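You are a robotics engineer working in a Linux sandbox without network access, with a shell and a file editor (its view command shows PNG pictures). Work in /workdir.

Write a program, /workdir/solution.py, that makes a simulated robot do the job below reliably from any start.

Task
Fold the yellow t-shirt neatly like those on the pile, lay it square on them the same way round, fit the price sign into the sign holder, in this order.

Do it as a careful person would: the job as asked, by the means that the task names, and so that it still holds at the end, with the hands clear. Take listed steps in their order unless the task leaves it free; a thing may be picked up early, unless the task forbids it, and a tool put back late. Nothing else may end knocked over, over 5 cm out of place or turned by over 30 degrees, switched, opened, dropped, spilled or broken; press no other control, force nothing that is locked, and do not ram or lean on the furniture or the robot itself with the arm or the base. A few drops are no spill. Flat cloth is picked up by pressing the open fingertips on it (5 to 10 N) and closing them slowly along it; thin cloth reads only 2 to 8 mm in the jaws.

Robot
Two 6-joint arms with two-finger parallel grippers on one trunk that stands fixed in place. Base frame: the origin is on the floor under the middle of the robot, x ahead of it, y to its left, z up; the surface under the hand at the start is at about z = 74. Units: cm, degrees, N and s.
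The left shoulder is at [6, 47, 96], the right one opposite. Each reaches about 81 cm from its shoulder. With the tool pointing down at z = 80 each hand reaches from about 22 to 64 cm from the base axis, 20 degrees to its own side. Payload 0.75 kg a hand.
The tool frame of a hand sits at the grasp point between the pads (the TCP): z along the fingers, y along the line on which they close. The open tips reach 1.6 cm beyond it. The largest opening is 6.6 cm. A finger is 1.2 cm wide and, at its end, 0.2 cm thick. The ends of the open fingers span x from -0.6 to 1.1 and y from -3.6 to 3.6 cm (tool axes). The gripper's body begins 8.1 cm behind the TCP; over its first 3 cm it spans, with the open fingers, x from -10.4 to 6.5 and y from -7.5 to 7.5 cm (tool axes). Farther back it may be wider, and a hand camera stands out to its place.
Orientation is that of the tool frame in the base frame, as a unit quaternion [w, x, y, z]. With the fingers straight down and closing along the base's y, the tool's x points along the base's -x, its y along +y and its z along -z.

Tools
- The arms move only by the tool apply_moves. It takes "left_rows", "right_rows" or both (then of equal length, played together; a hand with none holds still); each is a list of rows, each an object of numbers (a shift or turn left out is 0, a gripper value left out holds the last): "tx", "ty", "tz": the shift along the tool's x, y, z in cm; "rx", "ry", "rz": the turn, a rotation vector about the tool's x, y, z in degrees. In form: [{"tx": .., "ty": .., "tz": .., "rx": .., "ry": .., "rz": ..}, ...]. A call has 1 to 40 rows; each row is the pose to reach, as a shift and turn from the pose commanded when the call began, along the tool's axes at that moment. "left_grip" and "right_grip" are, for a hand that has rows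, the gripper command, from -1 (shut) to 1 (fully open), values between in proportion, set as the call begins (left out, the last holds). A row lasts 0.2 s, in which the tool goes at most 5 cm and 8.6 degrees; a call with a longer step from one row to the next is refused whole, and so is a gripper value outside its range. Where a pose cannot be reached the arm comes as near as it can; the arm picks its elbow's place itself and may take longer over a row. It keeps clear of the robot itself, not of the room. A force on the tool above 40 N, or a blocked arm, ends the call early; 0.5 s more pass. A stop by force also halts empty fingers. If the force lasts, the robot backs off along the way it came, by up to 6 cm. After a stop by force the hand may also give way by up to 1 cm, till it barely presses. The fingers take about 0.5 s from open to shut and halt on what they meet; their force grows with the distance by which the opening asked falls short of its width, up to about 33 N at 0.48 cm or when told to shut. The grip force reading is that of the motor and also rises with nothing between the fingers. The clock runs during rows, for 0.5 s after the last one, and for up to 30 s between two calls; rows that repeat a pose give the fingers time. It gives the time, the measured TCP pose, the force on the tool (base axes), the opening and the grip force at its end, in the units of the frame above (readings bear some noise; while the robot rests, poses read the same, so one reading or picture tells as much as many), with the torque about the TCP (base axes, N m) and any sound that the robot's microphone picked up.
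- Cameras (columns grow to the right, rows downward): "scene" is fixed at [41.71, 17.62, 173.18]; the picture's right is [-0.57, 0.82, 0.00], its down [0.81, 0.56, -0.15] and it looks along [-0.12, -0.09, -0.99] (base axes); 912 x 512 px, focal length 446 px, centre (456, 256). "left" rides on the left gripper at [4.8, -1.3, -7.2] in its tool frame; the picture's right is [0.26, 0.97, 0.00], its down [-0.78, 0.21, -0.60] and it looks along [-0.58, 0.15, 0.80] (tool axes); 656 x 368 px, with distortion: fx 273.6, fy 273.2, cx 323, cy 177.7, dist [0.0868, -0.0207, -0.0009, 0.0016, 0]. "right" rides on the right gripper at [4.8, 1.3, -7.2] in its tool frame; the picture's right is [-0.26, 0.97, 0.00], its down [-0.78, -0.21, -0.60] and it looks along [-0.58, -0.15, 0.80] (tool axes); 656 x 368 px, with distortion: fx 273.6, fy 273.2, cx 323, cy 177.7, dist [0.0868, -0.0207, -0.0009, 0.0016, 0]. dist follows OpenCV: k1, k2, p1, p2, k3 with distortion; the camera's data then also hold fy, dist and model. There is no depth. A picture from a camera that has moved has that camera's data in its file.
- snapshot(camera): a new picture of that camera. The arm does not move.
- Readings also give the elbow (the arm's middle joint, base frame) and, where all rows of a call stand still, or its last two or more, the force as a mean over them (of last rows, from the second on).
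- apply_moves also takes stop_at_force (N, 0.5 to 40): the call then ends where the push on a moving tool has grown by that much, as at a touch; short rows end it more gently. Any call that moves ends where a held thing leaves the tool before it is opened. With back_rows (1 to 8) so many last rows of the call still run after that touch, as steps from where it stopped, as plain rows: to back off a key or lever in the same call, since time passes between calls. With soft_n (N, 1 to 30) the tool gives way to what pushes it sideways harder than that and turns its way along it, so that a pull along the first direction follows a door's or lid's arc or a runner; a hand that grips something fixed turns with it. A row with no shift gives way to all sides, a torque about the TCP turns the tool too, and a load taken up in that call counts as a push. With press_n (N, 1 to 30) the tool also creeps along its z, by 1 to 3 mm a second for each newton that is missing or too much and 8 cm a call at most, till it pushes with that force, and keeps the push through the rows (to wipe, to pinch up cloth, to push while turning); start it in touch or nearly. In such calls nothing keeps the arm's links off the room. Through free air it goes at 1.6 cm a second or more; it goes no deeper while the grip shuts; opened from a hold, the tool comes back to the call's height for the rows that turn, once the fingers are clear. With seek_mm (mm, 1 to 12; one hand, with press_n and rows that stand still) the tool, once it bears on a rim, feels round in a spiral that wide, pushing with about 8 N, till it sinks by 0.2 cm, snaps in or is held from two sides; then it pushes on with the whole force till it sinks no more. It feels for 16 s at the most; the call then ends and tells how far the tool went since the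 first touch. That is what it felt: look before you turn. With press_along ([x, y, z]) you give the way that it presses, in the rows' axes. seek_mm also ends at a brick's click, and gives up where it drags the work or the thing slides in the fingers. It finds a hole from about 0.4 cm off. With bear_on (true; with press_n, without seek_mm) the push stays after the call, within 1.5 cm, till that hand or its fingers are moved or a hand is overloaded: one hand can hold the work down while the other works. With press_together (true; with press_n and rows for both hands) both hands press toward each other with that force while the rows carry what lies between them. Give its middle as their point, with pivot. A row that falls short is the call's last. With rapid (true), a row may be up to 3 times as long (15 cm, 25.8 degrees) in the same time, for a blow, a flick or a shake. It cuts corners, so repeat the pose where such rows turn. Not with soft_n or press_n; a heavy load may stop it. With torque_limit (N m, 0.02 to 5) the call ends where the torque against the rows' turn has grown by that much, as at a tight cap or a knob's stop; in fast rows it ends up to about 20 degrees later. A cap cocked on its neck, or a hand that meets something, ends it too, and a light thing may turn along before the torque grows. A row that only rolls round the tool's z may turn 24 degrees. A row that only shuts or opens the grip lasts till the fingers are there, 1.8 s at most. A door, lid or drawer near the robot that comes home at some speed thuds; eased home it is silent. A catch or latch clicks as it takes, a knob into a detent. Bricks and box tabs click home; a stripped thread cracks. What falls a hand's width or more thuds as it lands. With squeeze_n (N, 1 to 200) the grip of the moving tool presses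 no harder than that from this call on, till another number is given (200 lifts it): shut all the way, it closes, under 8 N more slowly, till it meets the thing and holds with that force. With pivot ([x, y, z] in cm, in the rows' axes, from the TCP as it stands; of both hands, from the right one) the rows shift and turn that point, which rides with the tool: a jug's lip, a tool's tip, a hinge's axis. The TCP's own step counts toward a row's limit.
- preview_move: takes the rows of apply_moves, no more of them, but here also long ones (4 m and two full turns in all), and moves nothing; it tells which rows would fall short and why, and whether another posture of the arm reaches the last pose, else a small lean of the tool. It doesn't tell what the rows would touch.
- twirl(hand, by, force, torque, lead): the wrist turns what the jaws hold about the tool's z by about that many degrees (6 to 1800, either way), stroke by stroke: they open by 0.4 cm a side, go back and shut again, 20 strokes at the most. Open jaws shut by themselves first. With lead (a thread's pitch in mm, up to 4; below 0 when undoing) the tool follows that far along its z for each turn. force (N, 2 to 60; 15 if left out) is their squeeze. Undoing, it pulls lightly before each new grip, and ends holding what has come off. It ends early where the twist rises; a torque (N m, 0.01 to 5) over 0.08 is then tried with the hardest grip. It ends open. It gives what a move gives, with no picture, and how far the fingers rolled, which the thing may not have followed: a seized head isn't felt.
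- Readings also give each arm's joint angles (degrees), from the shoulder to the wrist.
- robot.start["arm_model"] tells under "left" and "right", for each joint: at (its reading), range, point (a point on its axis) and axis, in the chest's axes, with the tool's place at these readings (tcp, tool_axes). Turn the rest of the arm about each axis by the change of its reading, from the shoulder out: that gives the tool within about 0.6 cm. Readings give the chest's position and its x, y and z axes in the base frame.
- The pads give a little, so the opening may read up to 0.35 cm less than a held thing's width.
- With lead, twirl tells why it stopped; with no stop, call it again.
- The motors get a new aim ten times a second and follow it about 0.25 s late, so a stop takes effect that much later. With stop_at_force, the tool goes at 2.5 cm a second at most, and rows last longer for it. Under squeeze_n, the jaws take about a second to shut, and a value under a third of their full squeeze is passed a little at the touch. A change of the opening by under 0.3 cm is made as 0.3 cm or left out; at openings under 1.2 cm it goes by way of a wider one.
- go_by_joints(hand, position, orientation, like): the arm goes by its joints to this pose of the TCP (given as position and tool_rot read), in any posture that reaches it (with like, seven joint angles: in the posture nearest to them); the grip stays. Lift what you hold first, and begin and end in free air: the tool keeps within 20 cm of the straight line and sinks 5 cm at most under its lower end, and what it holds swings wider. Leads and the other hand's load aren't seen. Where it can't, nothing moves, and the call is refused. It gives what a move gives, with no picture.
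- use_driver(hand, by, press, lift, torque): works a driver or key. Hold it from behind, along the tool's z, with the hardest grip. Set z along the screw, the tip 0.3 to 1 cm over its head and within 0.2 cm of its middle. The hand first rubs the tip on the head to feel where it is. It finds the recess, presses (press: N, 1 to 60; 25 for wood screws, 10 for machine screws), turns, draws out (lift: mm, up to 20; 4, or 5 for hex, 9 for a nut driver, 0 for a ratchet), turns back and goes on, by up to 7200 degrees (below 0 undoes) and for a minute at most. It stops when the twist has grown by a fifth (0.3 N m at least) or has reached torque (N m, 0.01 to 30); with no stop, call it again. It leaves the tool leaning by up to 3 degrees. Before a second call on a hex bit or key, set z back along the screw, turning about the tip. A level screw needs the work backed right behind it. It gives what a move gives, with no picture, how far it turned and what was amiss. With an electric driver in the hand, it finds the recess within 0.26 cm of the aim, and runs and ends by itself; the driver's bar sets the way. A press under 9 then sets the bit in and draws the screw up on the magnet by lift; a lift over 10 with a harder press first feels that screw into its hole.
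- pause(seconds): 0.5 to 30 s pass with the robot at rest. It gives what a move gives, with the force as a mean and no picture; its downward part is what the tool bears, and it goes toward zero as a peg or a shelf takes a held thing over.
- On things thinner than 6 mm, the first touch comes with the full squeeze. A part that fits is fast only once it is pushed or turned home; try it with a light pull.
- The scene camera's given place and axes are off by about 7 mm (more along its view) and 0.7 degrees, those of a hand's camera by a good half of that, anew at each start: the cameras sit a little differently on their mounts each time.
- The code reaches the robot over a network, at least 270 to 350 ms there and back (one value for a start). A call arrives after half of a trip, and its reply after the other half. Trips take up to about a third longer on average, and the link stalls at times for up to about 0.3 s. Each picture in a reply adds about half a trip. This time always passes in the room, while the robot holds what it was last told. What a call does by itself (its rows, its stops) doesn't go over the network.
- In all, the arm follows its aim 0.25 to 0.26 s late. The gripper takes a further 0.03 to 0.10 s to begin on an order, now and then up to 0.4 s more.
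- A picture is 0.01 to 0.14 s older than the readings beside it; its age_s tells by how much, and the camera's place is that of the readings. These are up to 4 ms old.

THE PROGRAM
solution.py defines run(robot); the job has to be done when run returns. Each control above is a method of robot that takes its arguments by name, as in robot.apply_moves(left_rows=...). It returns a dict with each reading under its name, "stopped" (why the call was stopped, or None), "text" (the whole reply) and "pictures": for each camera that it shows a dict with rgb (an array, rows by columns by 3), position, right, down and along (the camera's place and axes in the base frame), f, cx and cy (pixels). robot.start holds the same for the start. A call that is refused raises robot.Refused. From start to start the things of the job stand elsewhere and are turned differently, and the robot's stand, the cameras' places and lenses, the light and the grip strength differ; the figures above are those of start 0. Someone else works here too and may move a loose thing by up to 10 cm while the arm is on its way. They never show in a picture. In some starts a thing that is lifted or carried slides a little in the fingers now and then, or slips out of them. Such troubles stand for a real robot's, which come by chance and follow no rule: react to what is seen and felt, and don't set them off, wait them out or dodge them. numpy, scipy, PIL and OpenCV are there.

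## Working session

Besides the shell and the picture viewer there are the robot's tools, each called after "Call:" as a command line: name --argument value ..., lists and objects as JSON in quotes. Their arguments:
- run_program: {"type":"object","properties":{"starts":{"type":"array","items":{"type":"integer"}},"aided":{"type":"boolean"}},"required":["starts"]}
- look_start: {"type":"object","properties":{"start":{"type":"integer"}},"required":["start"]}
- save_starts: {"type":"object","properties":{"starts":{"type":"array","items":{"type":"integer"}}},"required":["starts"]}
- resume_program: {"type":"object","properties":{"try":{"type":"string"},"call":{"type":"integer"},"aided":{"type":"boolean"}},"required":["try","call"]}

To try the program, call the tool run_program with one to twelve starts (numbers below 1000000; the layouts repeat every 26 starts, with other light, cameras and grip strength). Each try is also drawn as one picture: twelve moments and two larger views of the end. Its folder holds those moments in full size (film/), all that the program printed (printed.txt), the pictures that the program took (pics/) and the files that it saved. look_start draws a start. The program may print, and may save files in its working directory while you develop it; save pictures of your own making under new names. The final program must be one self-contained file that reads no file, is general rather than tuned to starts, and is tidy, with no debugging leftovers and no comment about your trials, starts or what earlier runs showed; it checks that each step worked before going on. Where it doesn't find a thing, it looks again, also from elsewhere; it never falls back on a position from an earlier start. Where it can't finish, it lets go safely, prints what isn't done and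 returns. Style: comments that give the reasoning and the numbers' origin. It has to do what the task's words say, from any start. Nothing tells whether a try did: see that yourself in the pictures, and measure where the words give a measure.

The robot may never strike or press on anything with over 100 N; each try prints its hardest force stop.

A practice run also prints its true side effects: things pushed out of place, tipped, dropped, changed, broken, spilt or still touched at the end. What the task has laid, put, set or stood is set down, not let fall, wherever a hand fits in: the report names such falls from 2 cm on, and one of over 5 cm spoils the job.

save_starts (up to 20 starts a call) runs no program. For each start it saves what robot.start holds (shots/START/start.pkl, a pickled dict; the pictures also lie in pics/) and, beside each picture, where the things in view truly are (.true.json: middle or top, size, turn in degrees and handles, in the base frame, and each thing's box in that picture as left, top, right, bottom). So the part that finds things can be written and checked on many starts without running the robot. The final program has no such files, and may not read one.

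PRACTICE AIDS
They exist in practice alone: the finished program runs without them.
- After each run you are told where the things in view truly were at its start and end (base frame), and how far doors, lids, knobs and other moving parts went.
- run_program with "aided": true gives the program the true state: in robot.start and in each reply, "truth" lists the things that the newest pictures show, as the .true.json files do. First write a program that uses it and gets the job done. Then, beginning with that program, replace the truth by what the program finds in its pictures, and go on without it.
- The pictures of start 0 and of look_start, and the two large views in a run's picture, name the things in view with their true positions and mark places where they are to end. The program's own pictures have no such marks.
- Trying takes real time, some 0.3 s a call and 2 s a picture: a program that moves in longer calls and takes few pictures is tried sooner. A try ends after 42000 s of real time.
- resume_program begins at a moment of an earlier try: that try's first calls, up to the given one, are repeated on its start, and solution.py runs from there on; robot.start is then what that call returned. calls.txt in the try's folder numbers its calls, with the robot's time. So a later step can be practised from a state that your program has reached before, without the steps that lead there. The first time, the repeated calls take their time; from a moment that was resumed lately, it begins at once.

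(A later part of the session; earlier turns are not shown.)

```bash
cd /workdir && ls && wc -l src/*.py solution.py && cat src/p5.py
```

```text
dev
final.sh
keep
mk.sh
pics
runs
shots
solution.py
src
start0
view
    61 src/dev.py
   119 src/p1.py
   296 src/p2.py
   473 src/p3.py
   242 src/p4.py
   609 src/p5.py
   224 src/p6.py
  1881 solution.py
  3905 total


# ---------------------------------------------------------------- the job

SIDES = {"left": 1, "right": -1}


class Grip(NamedTuple):
    """A pinch of cloth: where, the hand's heading, the jaws' opening, the shift for another try,
    the least tilt of the hand, its roll, which lowers the finger on its right, and how thick
    a good hold reads at least."""
    spot: np.ndarray
    heading: float
    jaws: float
    shift: np.ndarray
    tilt: float = 0.0
    roll: float = 0.0
    thick: float = HELD


class Job:
    def __init__(self, robot):
        self.robot, self.arms = robot, Arms(robot)
        self.camera_error = ()
        self.mounts = {hand: np.zeros(3) for hand in HANDS}      # the hand cameras' errors
        self.room = self.home = self.last_view = None
        self.heap_moved = False
        self.taken_at = {}          # for each hand that holds something, the pose it took it in

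    # ------------------------------------------------------------ looking

    def picture(self, camera):
        return self.robot.snapshot(camera=camera)["pictures"][camera]

    def scene(self):
        return View(self.picture("scene"), *self.camera_error)

    def hand_view(self, hand):
        picture = self.picture(hand)
        (read, read_turn), (true, true_turn) = self.arms.reading(hand), self.arms.pose(hand)
        turn, lens = true_turn * read_turn.inv(), np.array(picture["position"]) - read
        return View(picture, true + turn.apply(lens) + true_turn.apply(self.mounts[hand]) - read - lens, turn)

    def views(self, *spots):
        """The scene with the hands out of it; then, if more is asked for, each spot from a hand."""
        self.arms.park()
        self.last_view = self.scene()
        yield self.last_view
        for spot in spots:
            hand = min(HANDS, key=lambda hand: distance(hand, spot))
            # The camera sees past the fingers best some 20 cm ahead of a hand held this high.
            out = way(bearing(hand, spot)) * max(distance(hand, spot) - 20, 24)
            self.arms.go(hand, radial(hand, at(SHOULDER[hand] + out, 112), 10), jaws=6.6, hold=2)
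            view = self.hand_view(hand)
            self.arms.park()
            yield view

    def search(self, finder, *spots):
        return next((found for found in map(finder, self.views(*spots)) if found is not None), None)

    def find(self, what, finder, *spots):
        found = self.search(finder, *spots)
        if found is None:
            raise Trouble(f"the {what} is not to be seen")
        return found

    def disturbed(self):
        """Whether there now is cloth where the last look showed bare table: someone has moved it."""
        bare = ndimage.binary_erosion(Chart.of(self.last_view, "table", TABLE) > 0.5, iterations=3)
        view = self.scene()
        # The darkest sides of the arms may take on any hue.
        area = np.sum(bare & (Chart.of(view, "cloth", TABLE) > 0.5) & (Chart.of(view, "light", TABLE) > -0.5)) * Chart.STEP ** 2
        log('DISTURBED', area)  #DEV
        return area > 12

    def calibrate(self):
        """Show the shut fingertips to the scene camera, to make arms and camera agree."""
        arms, picture = self.arms, self.picture("scene")
        empty, sightings = View(picture), []
        # Wrists bent down and up by turns, which tells the forearm's error from the waist's.
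        for count, (z, dx, dy, least) in enumerate([(104, 8, 10, 30), (104, -4, 10, 30), (94, -4, 10, 85), (94, 8, 10, 85),
                                                    (98, 2, 14, 85), (108, 2, 7, 60)]):
            if count >= 4 and all(sum(seen[0] == hand for seen in sightings) >= 3 for hand in HANDS):
                break
            axis = empty.axes[2]
            middle = np.clip(empty.position + axis * (z - empty.position[2]) / axis[2], (36, -6, z), (46, 12, z))
            poses = {}
            for hand, side in SIDES.items():
                point = middle + vec(dx, dy * side, 0)
                # Seen from less than 60 degrees off its length, the gripper hides its fingertips.
                tilts = [tilt for tilt in range(least, 90, 5)
                         if aim(bearing(hand, point), tilt).apply(UP) @ unit(point - empty.position) < 0.5]
                poses[hand] = leaned(hand, point, aim(bearing(hand, point), min(tilts, default=90)))
            arms.move({hand: [pose] for hand, pose in poses.items()}, dict.fromkeys(HANDS, 0), hold=2)
            view = self.scene()
            for hand in HANDS:
                point, turn = arms.reading(hand)
                tip = point + TIP * turn.apply(UP)
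                offset = fingertip_offset(view, empty, tip, turn.apply(UP))
                if offset is not None:
                    sightings.append((hand, (point, turn), view.project(tip + offset)))
        self.camera_error, errors = fit_errors(picture, sightings)
        log('CAL', len(sightings), self.camera_error[0], self.camera_error[1].as_rotvec(degrees=True), *errors.values())  #DEV
        for hand in HANDS:
            arms.set_errors(hand, errors[hand])

    def calibrate_hand_camera(self, hand, *spots):
        """Show a hand's camera its own open fingers, with the table behind them."""
        for spot in spots:
            self.arms.go(hand, radial(hand, at(spot, 93)), jaws=6.6, hold=2)
            error = mount_error(View(self.picture(hand)), *self.arms.reading(hand))
            if error is not None:
                self.mounts[hand] = error
                return

    def survey(self):
        """Find the holder, the sign and the pile, and map the table."""
        self.arms.park()
        self.calibrate()
        ahead = [vec(x, y, 0) for x in (40, 60) for y in (-15, 15)]
        holder = self.find("sign holder", find_holder, *ahead)
        sign = self.find("sign", lambda view: find_sign(view, holder), holder(-10), holder(-10, -12), holder(10))
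        self.home = self.find("pile", find_pile, *ahead[::-1])
        self.room = Room(self.last_view, holder, sign, self.home)
        self.calibrate_hand_camera("right", holder(-8, -3), holder(-14, -8), holder(0, 0), holder(-14, 0))
        log('SURVEY', holder, sign, self.home, 'edge', self.room.edge)  #DEV

    def check_things(self):
        """Note where pile and sign are in the last view, in case someone has moved them."""
        room, view = self.room, self.last_view
        room.sign, pile = find_sign(view, room.holder) or room.sign, find_pile(view, room.pile)
        if pile and not pile.near(room.pile, 1.5, 8):
            log('PILE MOVED', room.pile, pile)  #DEV
            self.home = Place(self.home.origin + pile.origin - room.pile.origin,
                              self.home.heading + pile.heading - room.pile.heading)
            room.pile = pile

    def hover(self, points):
        """Bring the hands over these points. False if things were moved since the last look."""
        self.arms.move({hand: [radial(hand, at(point, 93))] for hand, point in points.items()})
        return not self.disturbed()

    def look_again(self):
        next(self.views())
        self.check_things()

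    # ------------------------------------------------------------ the pile

    def drag(self, hand, start, shift, turn, jaws):
        """Press the open fingertips on something and draw it along by friction, turning it."""
        arms, heading = self.arms, bearing(hand, start + shift / 2)
        shift = shift + 0.6 * unit(shift)         # the soft arm ends about that short
        steps = [(start + shift * share, heading + turn * (share - 0.5)) for share in np.linspace(0, 1, 7)]
        tilt = next((tilt for tilt in range(10, 47, 3) if all(posture(hand, *touching(*step, tilt))[0] > 1 for step in steps)), 47)
        poses = [touching(*step, tilt) for step in steps]
        arms.touch_down({hand: poses[0]}, {hand: jaws})
        arms.press(hand, 8)
        off = arms.aimed[hand][0] - poses[0][0]
        arms.go(hand, *[(point + off, rotation) for point, rotation in poses[1:]], step=1, hold=1, **arms.pressing(hand, 8))
        arms.lift([hand], 8)

    def bring_pile(self):
        """Draw the pile to where both hands reach it."""
        room = self.room
        for count in range(5):
            _, stroke = room.plan(self.home)
            log('PLAN', _, stroke)  #DEV
            if stroke is None:
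                return
            if self.hover({stroke.hand: stroke.start}):
                self.drag(stroke.hand, at(stroke.start, PILE_TOP), stroke.shift, stroke.pile.heading - room.pile.heading, 6.6)
                room.pile = self.find("pile", lambda view: find_pile(view, stroke.pile), stroke.pile.origin)
                log('PILE want', stroke.pile, 'got', room.pile, room.lay_cost(room.pile.origin, room.pile.heading))  #DEV
                if room.lay_cost(room.pile.origin, room.pile.heading) < 2.5 + 1.5 * count and room.return_cost(self.home) < 10:
                    return
            else:
                self.look_again()
        # At this cost the hands fall short by 3 cm.
        if room.lay_cost(room.pile.origin, room.pile.heading) > 35:
            raise Trouble("the pile does not come within reach")

    def push_pile(self):
        """Push the pile homeward by its lowest shirt; pressing on top would only shift the new one."""
        arms, room = self.arms, self.room
        if self.home.near(room.pile, *MAY_STAY) or room.push_home(self.home) is None:
            return
        rim = room.pile.to_base(Likeness.POINTS)
        stack = self.find("pile", lambda view: Likeness(view, room.pile) if view.sees(rim).mean() > 0.55 else None, room.pile.origin)
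        for _ in range(8):
            stroke = None if self.home.near(room.pile, *MAY_STAY) else room.push_home(self.home)
            if stroke is None:
                break
            log('PUSH', stroke)  #DEV
            hand, along = stroke.hand, unit(stroke.shift)
            length = np.linalg.norm(stroke.shift) + 0.5      # the soft arm ends about that short
            points = [at(stroke.start + along * s, TABLE + 1.3) for s in (*np.linspace(-RUN_UP, length, 5), length - 2.5)]
            poses = [touching(point, *level(hand, point, stroke.heading, 25)) for point in points]
            if self.hover({hand: points[0]}):
                arms.go(hand, leaned(hand, poses[0][0] + UP * 9, poses[0][1]), jaws=0)
                arms.go(hand, (poses[0][0] + UP * 7 - at(arms.lag(hand), 0), poses[0][1]))
                arms.go(hand, (arms.aimed[hand][0] - UP * 7, poses[0][1]), step=2)
                lag = arms.lag(hand)
                arms.go(hand, *[(point - lag, turn) for point, turn in poses], step=1)
                arms.lift([hand], 10)
            room.pile = self.find("pile", lambda view: stack.find(view, stroke.pile), stroke.pile.origin)
            log('PILE want', stroke.pile, 'got', room.pile, 'home', self.home)  #DEV

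    def return_pile(self):
        self.push_pile()
        if not self.home.near(self.room.pile, 4.5, 28):
            raise Trouble("the pile cannot be pushed home")

    # ------------------------------------------------------------ the shirt

    def find_shirt(self):
        """The points that the loose shirt covers, from a view that shows all of it."""
        def whole(view):
            cloth = loose_cloth(view, self.room.pile)
            return cloth if cloth is not None and whole_in_view(view, cloth) else None

        self.look_again()
        part = loose_cloth(self.last_view, self.room.pile)
        if part is not None and whole_in_view(self.last_view, part):
            return part
        spots = [] if part is None else [part.mean(0)]
        return self.find("shirt", whole, *spots, vec(52, 35, 0), vec(42, 22, 0), vec(60, 20, 0))

    def slide_heap(self, middle, spots, goal):
        """Slide the heap by its top till the right sleeve's spot is at the goal, the other left of it."""
        arms = self.arms
        turn = Rot.from_euler("z", wrap(80 - heading_of(spots["left"] - spots["right"])), degrees=True)
        point, lean = radial("left", at(middle, TABLE + 2.6))
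        arms.go("left", (point + UP * 6, lean), (point, lean), jaws=6.6, step=3)
        arms.set_jaws({"left": 0})
        end = leaned("left", at(goal + turn.apply(middle - spots["right"]), TABLE + 3.5), turn * aim(bearing("left", point)))
        for _ in range(3):                        # the loose folds give, which the robot reports as a loss
            if arms.go("left", end, step=3):
                break
        arms.set_jaws({"left": 4.3})
        arms.lift(["left"], 14)

    def tow(self, spot, goal):
        """Draw a sleeve's end over the table with the left hand."""
        self.pinch({"left": Grip(spot, bearing("left", spot), 4, -1.2 * way(bearing("left", spot)))})
        turn = self.arms.aimed["left"][1]
        self.carry({"left": [leaned("left", at(point, TABLE + 3.5), turn) for point in (spot, goal)]}, step=2)
        self.release(["left"], 3)

    def place_heap(self, pile):
        """Get the heap clear of a pile at that place, and both sleeves' ends within reach. Gives these."""
        for count in range(5):
            cloth = self.find_shirt()
            # As first found, the right cuff stands open, and its top seems to stick out farthest.
            room, (right, left) = self.room.with_things(pile=pile), sleeve_ends(cloth, 0 if self.heap_moved else -25)
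            # A fold of the heap lies on the left sleeve, from 2 cm behind its end on.
            ends = Place(left, heading_of(left - right) - 90)
            spots = {"right": right + 1.5 * ends.left, "left": ends(0.5, -1.2)}
            spare, goal = min(room.pinch_room(hand, spot) for hand, spot in spots.items()), room.heap_place()
            miss = np.linalg.norm(spots["right"] - goal)
            log('HEAP', len(cloth) / 16, cloth.mean(0), *spots.values(), spare, room.to_pile(cloth).min(), goal)  #DEV
            spots = self.cheat(spots, cloth)  #DEV
            if (spare > -0.7 * count and room.to_pile(cloth).min() > -count) or miss < 2:
                return spots
            if self.heap_moved and room.pinch_room("left", spots["right"]) > -2 and miss < 16:
                if self.hover({"left": spots["right"]}):
                    self.tow(spots["right"], goal)
            elif self.hover({"left": cloth.mean(0)}):
                self.slide_heap(cloth.mean(0), spots, goal)
                self.heap_moved = True
        raise Trouble("the shirt's sleeves do not come within reach")

    def pinch(self, grips):
        """Press the open fingertips on the cloth and shut them along it, hand after hand.
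        Gives the headings that the hands came to have."""
        arms, headings = self.arms, {}
        for count in range(4):
< truncated lines 299-389 >
...ots["left"], -12)
        span = np.linalg.norm(spots["left"] - spots["right"])
        self.carry({"left": [carrying("left", line(ahead, 0, z), 15) for ahead, z in ((1, 79), (8, 82), (18, 88), (18, 96))],
                    "right": [carrying("right", line(ahead, -width, z), 15)
                              for ahead, width, z in ((1, span, 87), (8, span / 2 + 18, 89), (18, 42, 91), (18, 43, 96))]}, step=3)

    def find_sleeves(self, chest):
        """Where to pinch the sleeves that lie to both sides of that place; None if one offers no hold."""
        room, spots = self.room, {}
        for hand, side in SIDES.items():
            sleeve = chest.to_base(combinations(np.arange(-5.5, 6.5, 0.5), side * np.arange(14, SLEEVE - 0.5, 0.5), [TABLE + 0.7]))
            # The pile has the same colour as the sleeve, so the pinch keeps off it.
            free = (room.pinch_room(hand, sleeve) > -2) & (room.to_pile(sleeve) > 2) & ~Chart.read(room.off_table, sleeve + 2 * side * chest.left)

            def end(view):
                # Well within the cloth, as far out as can be, and near the line through the chest.
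                points = sleeve[free & np.all([view.sample("cloth", sleeve + way(heading)) > 0.5 for heading in range(0, 360, 60)], 0)]
                own = chest.to_own(points)
                return points[(side * own[:, 1] - 0.3 * np.abs(own[:, 0])).argmax()] if len(points) > 8 else None

            spots[hand] = self.search(end, sleeve.mean(0)) if free.sum() > 8 else None
            log('SLEEVE', hand, free.sum(), None if spots[hand] is None else chest.to_own(spots[hand]))  #DEV
            if spots[hand] is None:
                return None
        return spots

    def spread_again(self, hem, chest):
        """Take the shirt up by its sleeves, which lie to both sides of that place, and spread it
        anew. False if they offer no hold."""
        spots = self.find_sleeves(chest)
        if spots is None or not self.hover(spots):
            return False
        self.pinch({hand: Grip(spots[hand], chest.heading + 90, 4, -0.5 * side * chest.left) for hand, side in SIDES.items()})
        # Cloth that lies across the pile takes 4 cm more for the way up and down.
        slack = 2 * (self.room.to_pile(chest.origin) < 0)
        self.carry({hand: [carrying(hand, at(spots[hand] + out * side * chest.left, z), 15) for out, z in ((0, 84), (slack, 96), (slack, 112))]
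                    for hand, side in SIDES.items()}, step=3)
        left, right = (chest.to_own(spots[hand])[1] for hand in HANDS)
        self.shake_out(Place(hem(0, (left + right) / 2), hem.heading), (left - right) / 2 + slack)
        return True

    def shake_out(self, hem, half_span):
        """Shake the shirt out as it hangs by its sleeves, and lay it down face up, its hem there."""
        arms, room, middle = self.arms, self.room, Place(hem(*SPREAD_FROM), hem.heading)

        def routes(*path):
            points = {hand: [middle(ahead, half_span * side, z) for ahead, z in path] for hand, side in SIDES.items()}
            return {hand: [carrying(hand, at(point, max(point[2], room.height(point, 3) + 4)), 15) for point in points[hand]]
                    for hand in HANDS}

        self.carry(routes((12, 117)))
        arms.play(routes(*[(ahead, 117) for ahead in (16, 18, 14, 9, 6, 10, 15, 18, 14, 10, 7, 5, 4, 3)]), rapid=True)
        self.carry(routes((0, 115)), hold=5)
        # The hem hangs 26 to 33 cm under the hands. It has to land early in either case, for cloth
        # that is still slack at the end falls back over the chest in a roll.
        self.carry(routes((-3, 109), (-1.5, 106), (1.5, 99.5), (9, 94), (26, 83), (29.5, 80)), step=3)
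        self.release(HANDS, 4)

    def over_seams(self, line):
        """Bring the hands over the side seams of the shirt that should lie at about that line.
        Gives the line as it is seen; None if the shirt doesn't lie flat."""
        for _ in range(5):
            line = self.search(lambda view: find_flat(view, line), line(-10))
            if line is None:
                break
            self.check_things()
            spots = {hand: line(0, SEAM * side) for hand, side in SIDES.items()}
            beyond = distance("right", spots["right"]) - 70
            if beyond > 2:
                shift = -line.left * (beyond + 1)
                if self.hover({"left": spots["right"]}):
                    self.tow(spots["right"], spots["right"] + shift)
                    line = Place(line.origin + shift, line.heading)
            elif self.hover(spots):
                return line
        return None

    def spread_and_double(self):
        """Spread the shirt out and double it. It is spread anew if it doesn't come to lie flat or
        is doubled awry, and put back where it was taken if a hand loses it."""
        hem = None
        for count in range(6):
            try:
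                if hem is None:
                    self.lift_heap()
                    _, place = self.room.flat_place()
                    log('FLAT PLAN', place)  #DEV
                    self.shake_out(place, SLEEVE)
                    hem = place
                line = self.over_seams(Place(hem(HALF), hem.heading))
                # A hem that has slid ahead by 3 cm leaves the chest bunched, which is worth another try.
                bunched = line and not count and hem.to_own(line.origin)[0] > HALF + 3
                bunched = bunched or self.force('flat', count)  #DEV
                if (bunched or not line) and self.spread_again(hem, Place(hem(28.5, SPREAD_FROM[1]), hem.heading)) or not line:
                    continue
                fold = self.double(line)
                if count > 1 or self.lies_true(fold) or not self.spread_again(hem, Place(fold(11.5), fold.heading)):
                    return fold
            except Slip:
                log('SLIP')  #DEV
                self.let_go()
        raise Trouble("the shirt does not lie spread out")

    def lies_true(self, fold):
        """Whether the print is where it belongs for that fold. If it is over 2 cm short of there,
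        the hem juts out beyond the collar; if it is askew, there is a pleat."""
        seen = self.search(lambda view: find_doubled(view, fold), fold(11))
        if self.force('doubled', 0):  #DEV
            return False  #DEV
        return bool(seen) and fold.to_own(seen.origin)[0] > -2 and fold.gap(seen)[1] < 5

    def double(self, line):
        """Lift the shirt by its side seams, at that line across it, and lay it down doubled."""
        room = self.room
        # The left hand creeps ahead by 0.5 cm as it presses. Front and back together read 0.24 cm or
        # more; if it holds the front alone, the back sags and draws the left side into a pleat.
        headings = self.pinch({"left": Grip(line(-0.5, SEAM + 0.3), line.heading + 90, 3.5, -0.3 * line.ahead, thick=0.225),
                               "right": Grip(line(0, 0.3 - SEAM), line.heading + 90, 3.5, 0.4 * line.left, thick=0.16)})
        fold = Place(room.pile(*DOUBLED), room.pile.heading)
        log('DOUBLED PLAN', fold, room.pile)  #DEV

        def pose(hand, point, place=fold):
            # The hands turn with the shirt, lest they curl its sides.
            return carrying(hand, point, 35, headings[hand] + place.heading - line.heading - bearing(hand, point))

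        def stages(place, *path):
            # The left side comes down beside the pile.
            return [{hand: place(along, SEAM * side + 0.3, PILE_TOP + z - 2.5 * (hand == "left")) for hand, side in SIDES.items()}
                    for along, z in path]

        # Both halves must hang free, although a rising arm trails by 5 cm.
        self.carry({hand: [pose(hand, stage[hand], line) for stage in stages(line, (3, 11), (6, 34))] for hand in HANDS}, step=3.5)
        self.carry({hand: [pose(hand, point)] for hand, point in stages(fold, (TRAIL, 32))[0].items()}, step=3.5, hold=3)
        self.lead(stages(fold, (TRAIL, 26), (TRAIL, 20), (TRAIL - 6, 16), (12, 9.5), (5.5, 4), (3, 2.3), (0.8, 1.8)), pose)
        self.leave_fold(-fold.ahead)
        return fold

    def has_hem(self, fold):
        """Raise the right hand in an arc about the left one. If it holds the hem as well as the
        shoulder, that draws the hem's left corner in, and bare table shows where it lay."""
        arms = self.arms
        point, turn = arms.aimed["right"]
        corner = fold.to_base(combinations(np.arange(17, 25, 0.25), np.arange(9, 20, 0.25), [TABLE]))
        corner = corner[self.last_view.sample("cloth", corner) > 0.5]
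        self.carry({"right": [leaned("right", point + UP * z - fold.ahead * back, turn) for z, back in ((5, 0.5), (10, 2))]}, step=2.5)
        bared = np.sum(self.scene().sample("table", corner) > 0.5) / 16
        log('HEM', len(corner) / 16, bared, arms.opening("right"), arms.pose("right")[0] - point)  #DEV
        # The corner may be out of view, but the thickness tells too: the shoulder alone reads 0.33 at most.
        if bared > 1.2 or arms.opening("right") > 0.335:
            return True
        self.carry({"right": [(point + UP * z - fold.ahead * back, turn) for z, back in ((4, 0.5), (0.6, 0))]}, step=2)
        return False

    def take_crease(self, fold):
        """Pinch the doubled shirt at both ends of its right crease. Gives how far along the pile
        each hand has to set its pinch down, and the hands' headings."""
        arms, pile = self.arms, self.room.pile
        for _ in range(4):
            fold = self.search(lambda view: find_doubled(view, fold), fold(11))
            if fold is None:
                raise Trouble("the shirt does not lie neatly doubled")
            neck = Place(fold(NECK), fold.heading)
            neck = find_collar(self.last_view, neck, PILE_TOP + 1.4) or neck
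            # The left hand's fingers would slide off the pile's end.
            inset = max(NEAR_PINCH, -9.7 - pile.to_own(fold.origin)[0])
            spots = {"right": neck(FAR_PINCH - NECK, -CREASE), "left": fold(inset, -CREASE)}
            if self.hover(spots):
                break
        # The jaws close across the crease, which forms it. Fingers that both rest on the top sheets
        # leave the hem behind; so the right hand is turned and rolled till one bears on the hem.
        # The other one keeps 1 cm clear of the collar, which it would drag along.
        far = Grip(spots["right"], fold.heading + 33, 5.4, -1.2 * fold.ahead, 35, 6)
        # A thin hold at the fold lets the lower half sag into a pleat.
        near = Grip(spots["left"], fold.heading - 15, 4, 0.6 * fold.ahead, 45, thick=0.235)
        headings = self.pinch({"right": far, "left": near})
        spots = {hand: arms.tip(hand) for hand in HANDS}
        log('HELD AT', *[fold.to_own(self.arms.tip(hand)) for hand in HANDS], *[pile.to_own(self.arms.tip(hand)) for hand in HANDS], headings)  #DEV
        # Each new pinch gathers more cloth and takes the collar off the middle, so there is just one.
        if not self.has_hem(fold):
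            arms.set_jaws({"right": far.jaws})
            headings.update(self.pinch({"right": far._replace(spot=far.spot + 0.5 * fold.ahead - 0.3 * fold.left)}))
            spots["right"] = arms.tip("right")
        # The packet's ends are level with the pile's when the left pinch is 8.7 cm short of its middle.
        shift = np.clip(-8.7 - pile.to_own(spots["left"])[0], -1, 0.5)
        return {hand: pile.to_own(spot)[0] + shift for hand, spot in spots.items()}, headings

    def lay(self, along, headings):
        """Hang the doubled shirt from its right crease and lay it on the pile in a Z."""
        pile, near = self.room.pile, self.arms.tip("left")
        # A hand that twisted would pleat the cloth. Both only lean, away from each other; the left
        # one keeps the nearer to its arm's plane the more the arm is stretched, lest the forearm roll over.
        aside = 6 + 30 * ramp(distance("left", near), 72, 60)
        leans = {"left": 50 * way(max(headings["left"] - 45, bearing("left", near) - aside) - 90),
                 "right": 35 * way(headings["right"] - 5 - 90)}

        def pose(hand, point):
            return leaned(hand, carrying(hand, point)[0], Rot.from_rotvec(leans[hand], degrees=True) * aim(headings[hand]))

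        def stages(*path):
            # The fold's end hangs lower and farther right than the collar's. The left hand makes up
            # for that, which swings the lower edge toward it; so both hands keep ahead while high.
            extra = {"left": vec(1.6, 0.6, 1.0), "right": vec(1.6, 0, 0)}
            return [{hand: pile(*vec(along[hand], left, PILE_TOP + z) + extra[hand] * ramp(z, 2, 10.8)) for hand in HANDS}
                    for left, z in path]

        self.carry({hand: [pose(hand, at(self.arms.tip(hand), PILE_TOP + 13))] for hand in HANDS}, step=2.5, hold=1)
        self.carry({hand: [pose(hand, stage[hand]) for stage in stages((-1, 25), (-6.5, 38))] for hand in HANDS}, step=3.5, hold=2)
        # The left sleeve and flap go down leftward, and are drawn on a little, which smooths them.
        self.lead(stages((-6.5, 33), (-6.5, 27.5), (-1.5, 22.2), (3, 17.3), (7, 17.3), (11, 17.3), (10.6, 13.2))
                  # The front goes back over them, while the right flap trails under it.
                  + stages((8, 12.3), (4, 10), (-3, 5), (-5.9, 2.9), (-5.9, 2.9)), pose)
        self.leave_fold(-pile.left)

    def slide_packet(self, packet, goal):
        hand = min(HANDS, key=lambda hand: distance(hand, packet.origin))
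        self.drag(hand, packet(0, 0, STACK_TOP - 0.7), goal.origin - packet.origin, goal.heading - packet.heading, 6.6)

    def square_packet(self):
        """See that the folded shirt lies square on the pile. If need be, slide it there by its top."""
        pile = self.room.pile
        for count in range(3):
            packet = self.find("folded shirt's print", lambda view: find_packet(view, pile), pile.origin)
            if pile.near(packet, 1.5, 6) or count == 2:
                break
            self.slide_packet(packet, pile)
            state(self, 'squared', pile)  #DEV
        if not pile.near(packet, 2.5, 10) or jutting(self.last_view, pile) > 2.5:
            raise Trouble("the shirt does not lie neatly folded and square on the pile")

    def fold_shirt(self):
        room = self.room
        cost, stroke = room.plan(self.home)
        # The sign is moved out of the way if that helps much, or at all when room is scarce.
        if room.with_things(sign=room.sign_aside()).plan(self.home)[0] < cost - (4 if cost < 20 else 0.5):
            self.stand_sign_aside(self.pick_sign())
            cost, stroke = room.plan(self.home)
        if stroke:
            self.place_heap(stroke.pile)
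        self.bring_pile()
        self.lay(*self.take_crease(self.spread_and_double()))
        state(self, 'laid', room.pile)  #DEV
        self.inspect()  #DEV
        self.square_packet()
```

```bash
cd /workdir && sed -n 268,372p src/p5.py
```

```text
                self.slide_heap(cloth.mean(0), spots, goal)
                self.heap_moved = True
        raise Trouble("the shirt's sleeves do not come within reach")

    def pinch(self, grips):
        """Press the open fingertips on the cloth and shut them along it, hand after hand.
        Gives the headings that the hands came to have."""
        arms, headings = self.arms, {}
        for count in range(4):
            poses = {}
            for hand, grip in grips.items():
                spot = at(grip.spot, self.room.height(grip.spot) + 0.3)
                headings[hand], tilt = level(hand, spot, grip.heading, grip.tilt)
                poses[hand] = swung(touching(spot, headings[hand], tilt), spot, way(headings[hand]), grip.roll)
            arms.touch_down(poses, {hand: grip.jaws for hand, grip in grips.items()})
            for hand in grips:
                arms.press(hand, 6)
                arms.set_jaws({hand: 1.3}, **arms.pressing(hand, 6))
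                self.shut_on_cloth(hand)
            self.taken_at.update(poses)
            # After a miss the fingers try again close by, opened wider. In the end a thin hold has to do.
            grips = {hand: grip._replace(spot=grip.spot + grip.shift, jaws=min(grip.jaws + 0.7, 6.6))
                     for hand, grip in grips.items() if arms.opening(hand) < (grip.thick if count < 2 else HELD)}
            if not grips:
                return headings
            arms.set_jaws({hand: grip.jaws for hand, grip in grips.items()})
        raise Trouble("the fingers get no hold of the cloth")

    def shut_on_cloth(self, hand):
        """Jaws that meet cloth slowly halt at a few newtons; eased and shut anew, they grip fully."""
        arms = self.arms
        point, turn = arms.aimed[hand]
        arms.play({hand: [(point - 0.3 * UP, turn)]}, {hand: 0})
        out = [(arms.opening(hand), arms.reply[hand + "_grip_force"])]  #DEV
        for ease in (0.1, 0.1, 0.3):
            if arms.reply[hand + "_grip_force"] > 14:
                break
            arms.set_jaws({hand: arms.opening(hand) + ease})
            arms.set_jaws({hand: 0})
            out.append((arms.opening(hand), arms.reply[hand + "_grip_force"]))  #DEV
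        log('GRIP', hand, out)  #DEV

    def check_hold(self, hands=HANDS):
        if any(self.arms.opening(hand) < HELD for hand in hands):
            raise Slip("the shirt slipped from the fingers")

    def carry(self, routes, **options):
        """Move the hands with the cloth in them."""
        self.arms.move(routes, stops=1, **options)
        self.check_hold(routes)
        # The soft arms trail by up to 5 cm.
        if any(np.linalg.norm(self.arms.pose(hand)[0] - poses[-1][0]) > 7 for hand, poses in routes.items()):
            raise Trouble("the arms do not get through with the shirt")

    def lead(self, stages, pose):
        """Carry cloth through stages, each a point for each hand's fingertips. What a hand misses
        at one stage is made up for at the next, so that both keep level with each other."""
        arms, extra = self.arms, dict.fromkeys(HANDS, 0)
        for stage in stages:
            self.carry({hand: [pose(hand, point + extra[hand])] for hand, point in stage.items()}, step=2.5)
            extra = {hand: np.clip(extra[hand] + point - arms.tip(hand), -3.5, 3.5) for hand, point in stage.items()}
            log('   miss', *[arms.tip(hand) - point for hand, point in stage.items()])  #DEV
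            self.peek()  #DEV

    def release(self, hands, jaws):
        self.arms.set_jaws(dict.fromkeys(hands, jaws))
        self.arms.lift(hands, 9, step=3)
        self.taken_at.clear()

    def leave_fold(self, outward):
        """Let go of a fold so that the open fingers stroke it flat as they leave it."""
        arms = self.arms
        arms.set_jaws(dict.fromkeys(HANDS, 2.5))
        arms.move({hand: [leaned(hand, point + 3.5 * outward + 0.9 * UP, turn, 0)] for hand, (point, turn) in arms.aimed.items()}, step=1.5)
        self.release(HANDS, 2.5)

    def let_go(self):
        """Put whatever is held back where it was taken, and clear the hands."""
        arms = self.arms
        held = {hand: pose for hand, pose in self.taken_at.items()
                if arms.opening(hand) > HELD and arms.reply[hand + "_grip_force"] > 2}
        if held:
            arms.move({hand: [leaned(hand, at(point, max(arms.pose(hand)[0][2], point[2] + 5)), turn)]
                       for hand, (point, turn) in held.items()}, step=3)
            arms.move({hand: [(point + UP, turn)] for hand, (point, turn) in held.items()}, step=2, stop_at_force=15)
            self.release(list(held), 6.6)
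        arms.park()

    def lift_heap(self):
        """Take the heap by both sleeves' ends, and draw them out of it."""
        for _ in range(4):
            spots = self.place_heap(self.room.pile)
            if self.hover(spots):
                break
        across = unit(spots["left"] - spots["right"])
        self.pinch({hand: Grip(spots[hand], heading_of(across), 4, -0.7 * side * across) for hand, side in SIDES.items()})
        # The heap's bulk lies on the shoulders, and would wrap round them if they were lifted
        # straight up. Drawn ahead, low and taut, they come out from under it. The right hand has
        # to clear the pile.
        line = Place(spots["left"], -12)
        span = np.linalg.norm(spots["left"] - spots["right"])
        self.carry({"left": [carrying("left", line(ahead, 0, z), 15) for ahead, z in ((1, 79), (8, 82), (18, 88), (18, 96))],
                    "right": [carrying("right", line(ahead, -width, z), 15)
                              for ahead, width, z in ((1, span, 87), (8, span / 2 + 18, 89), (18, 42, 91), (18, 43, 96))]}, step=3)
```

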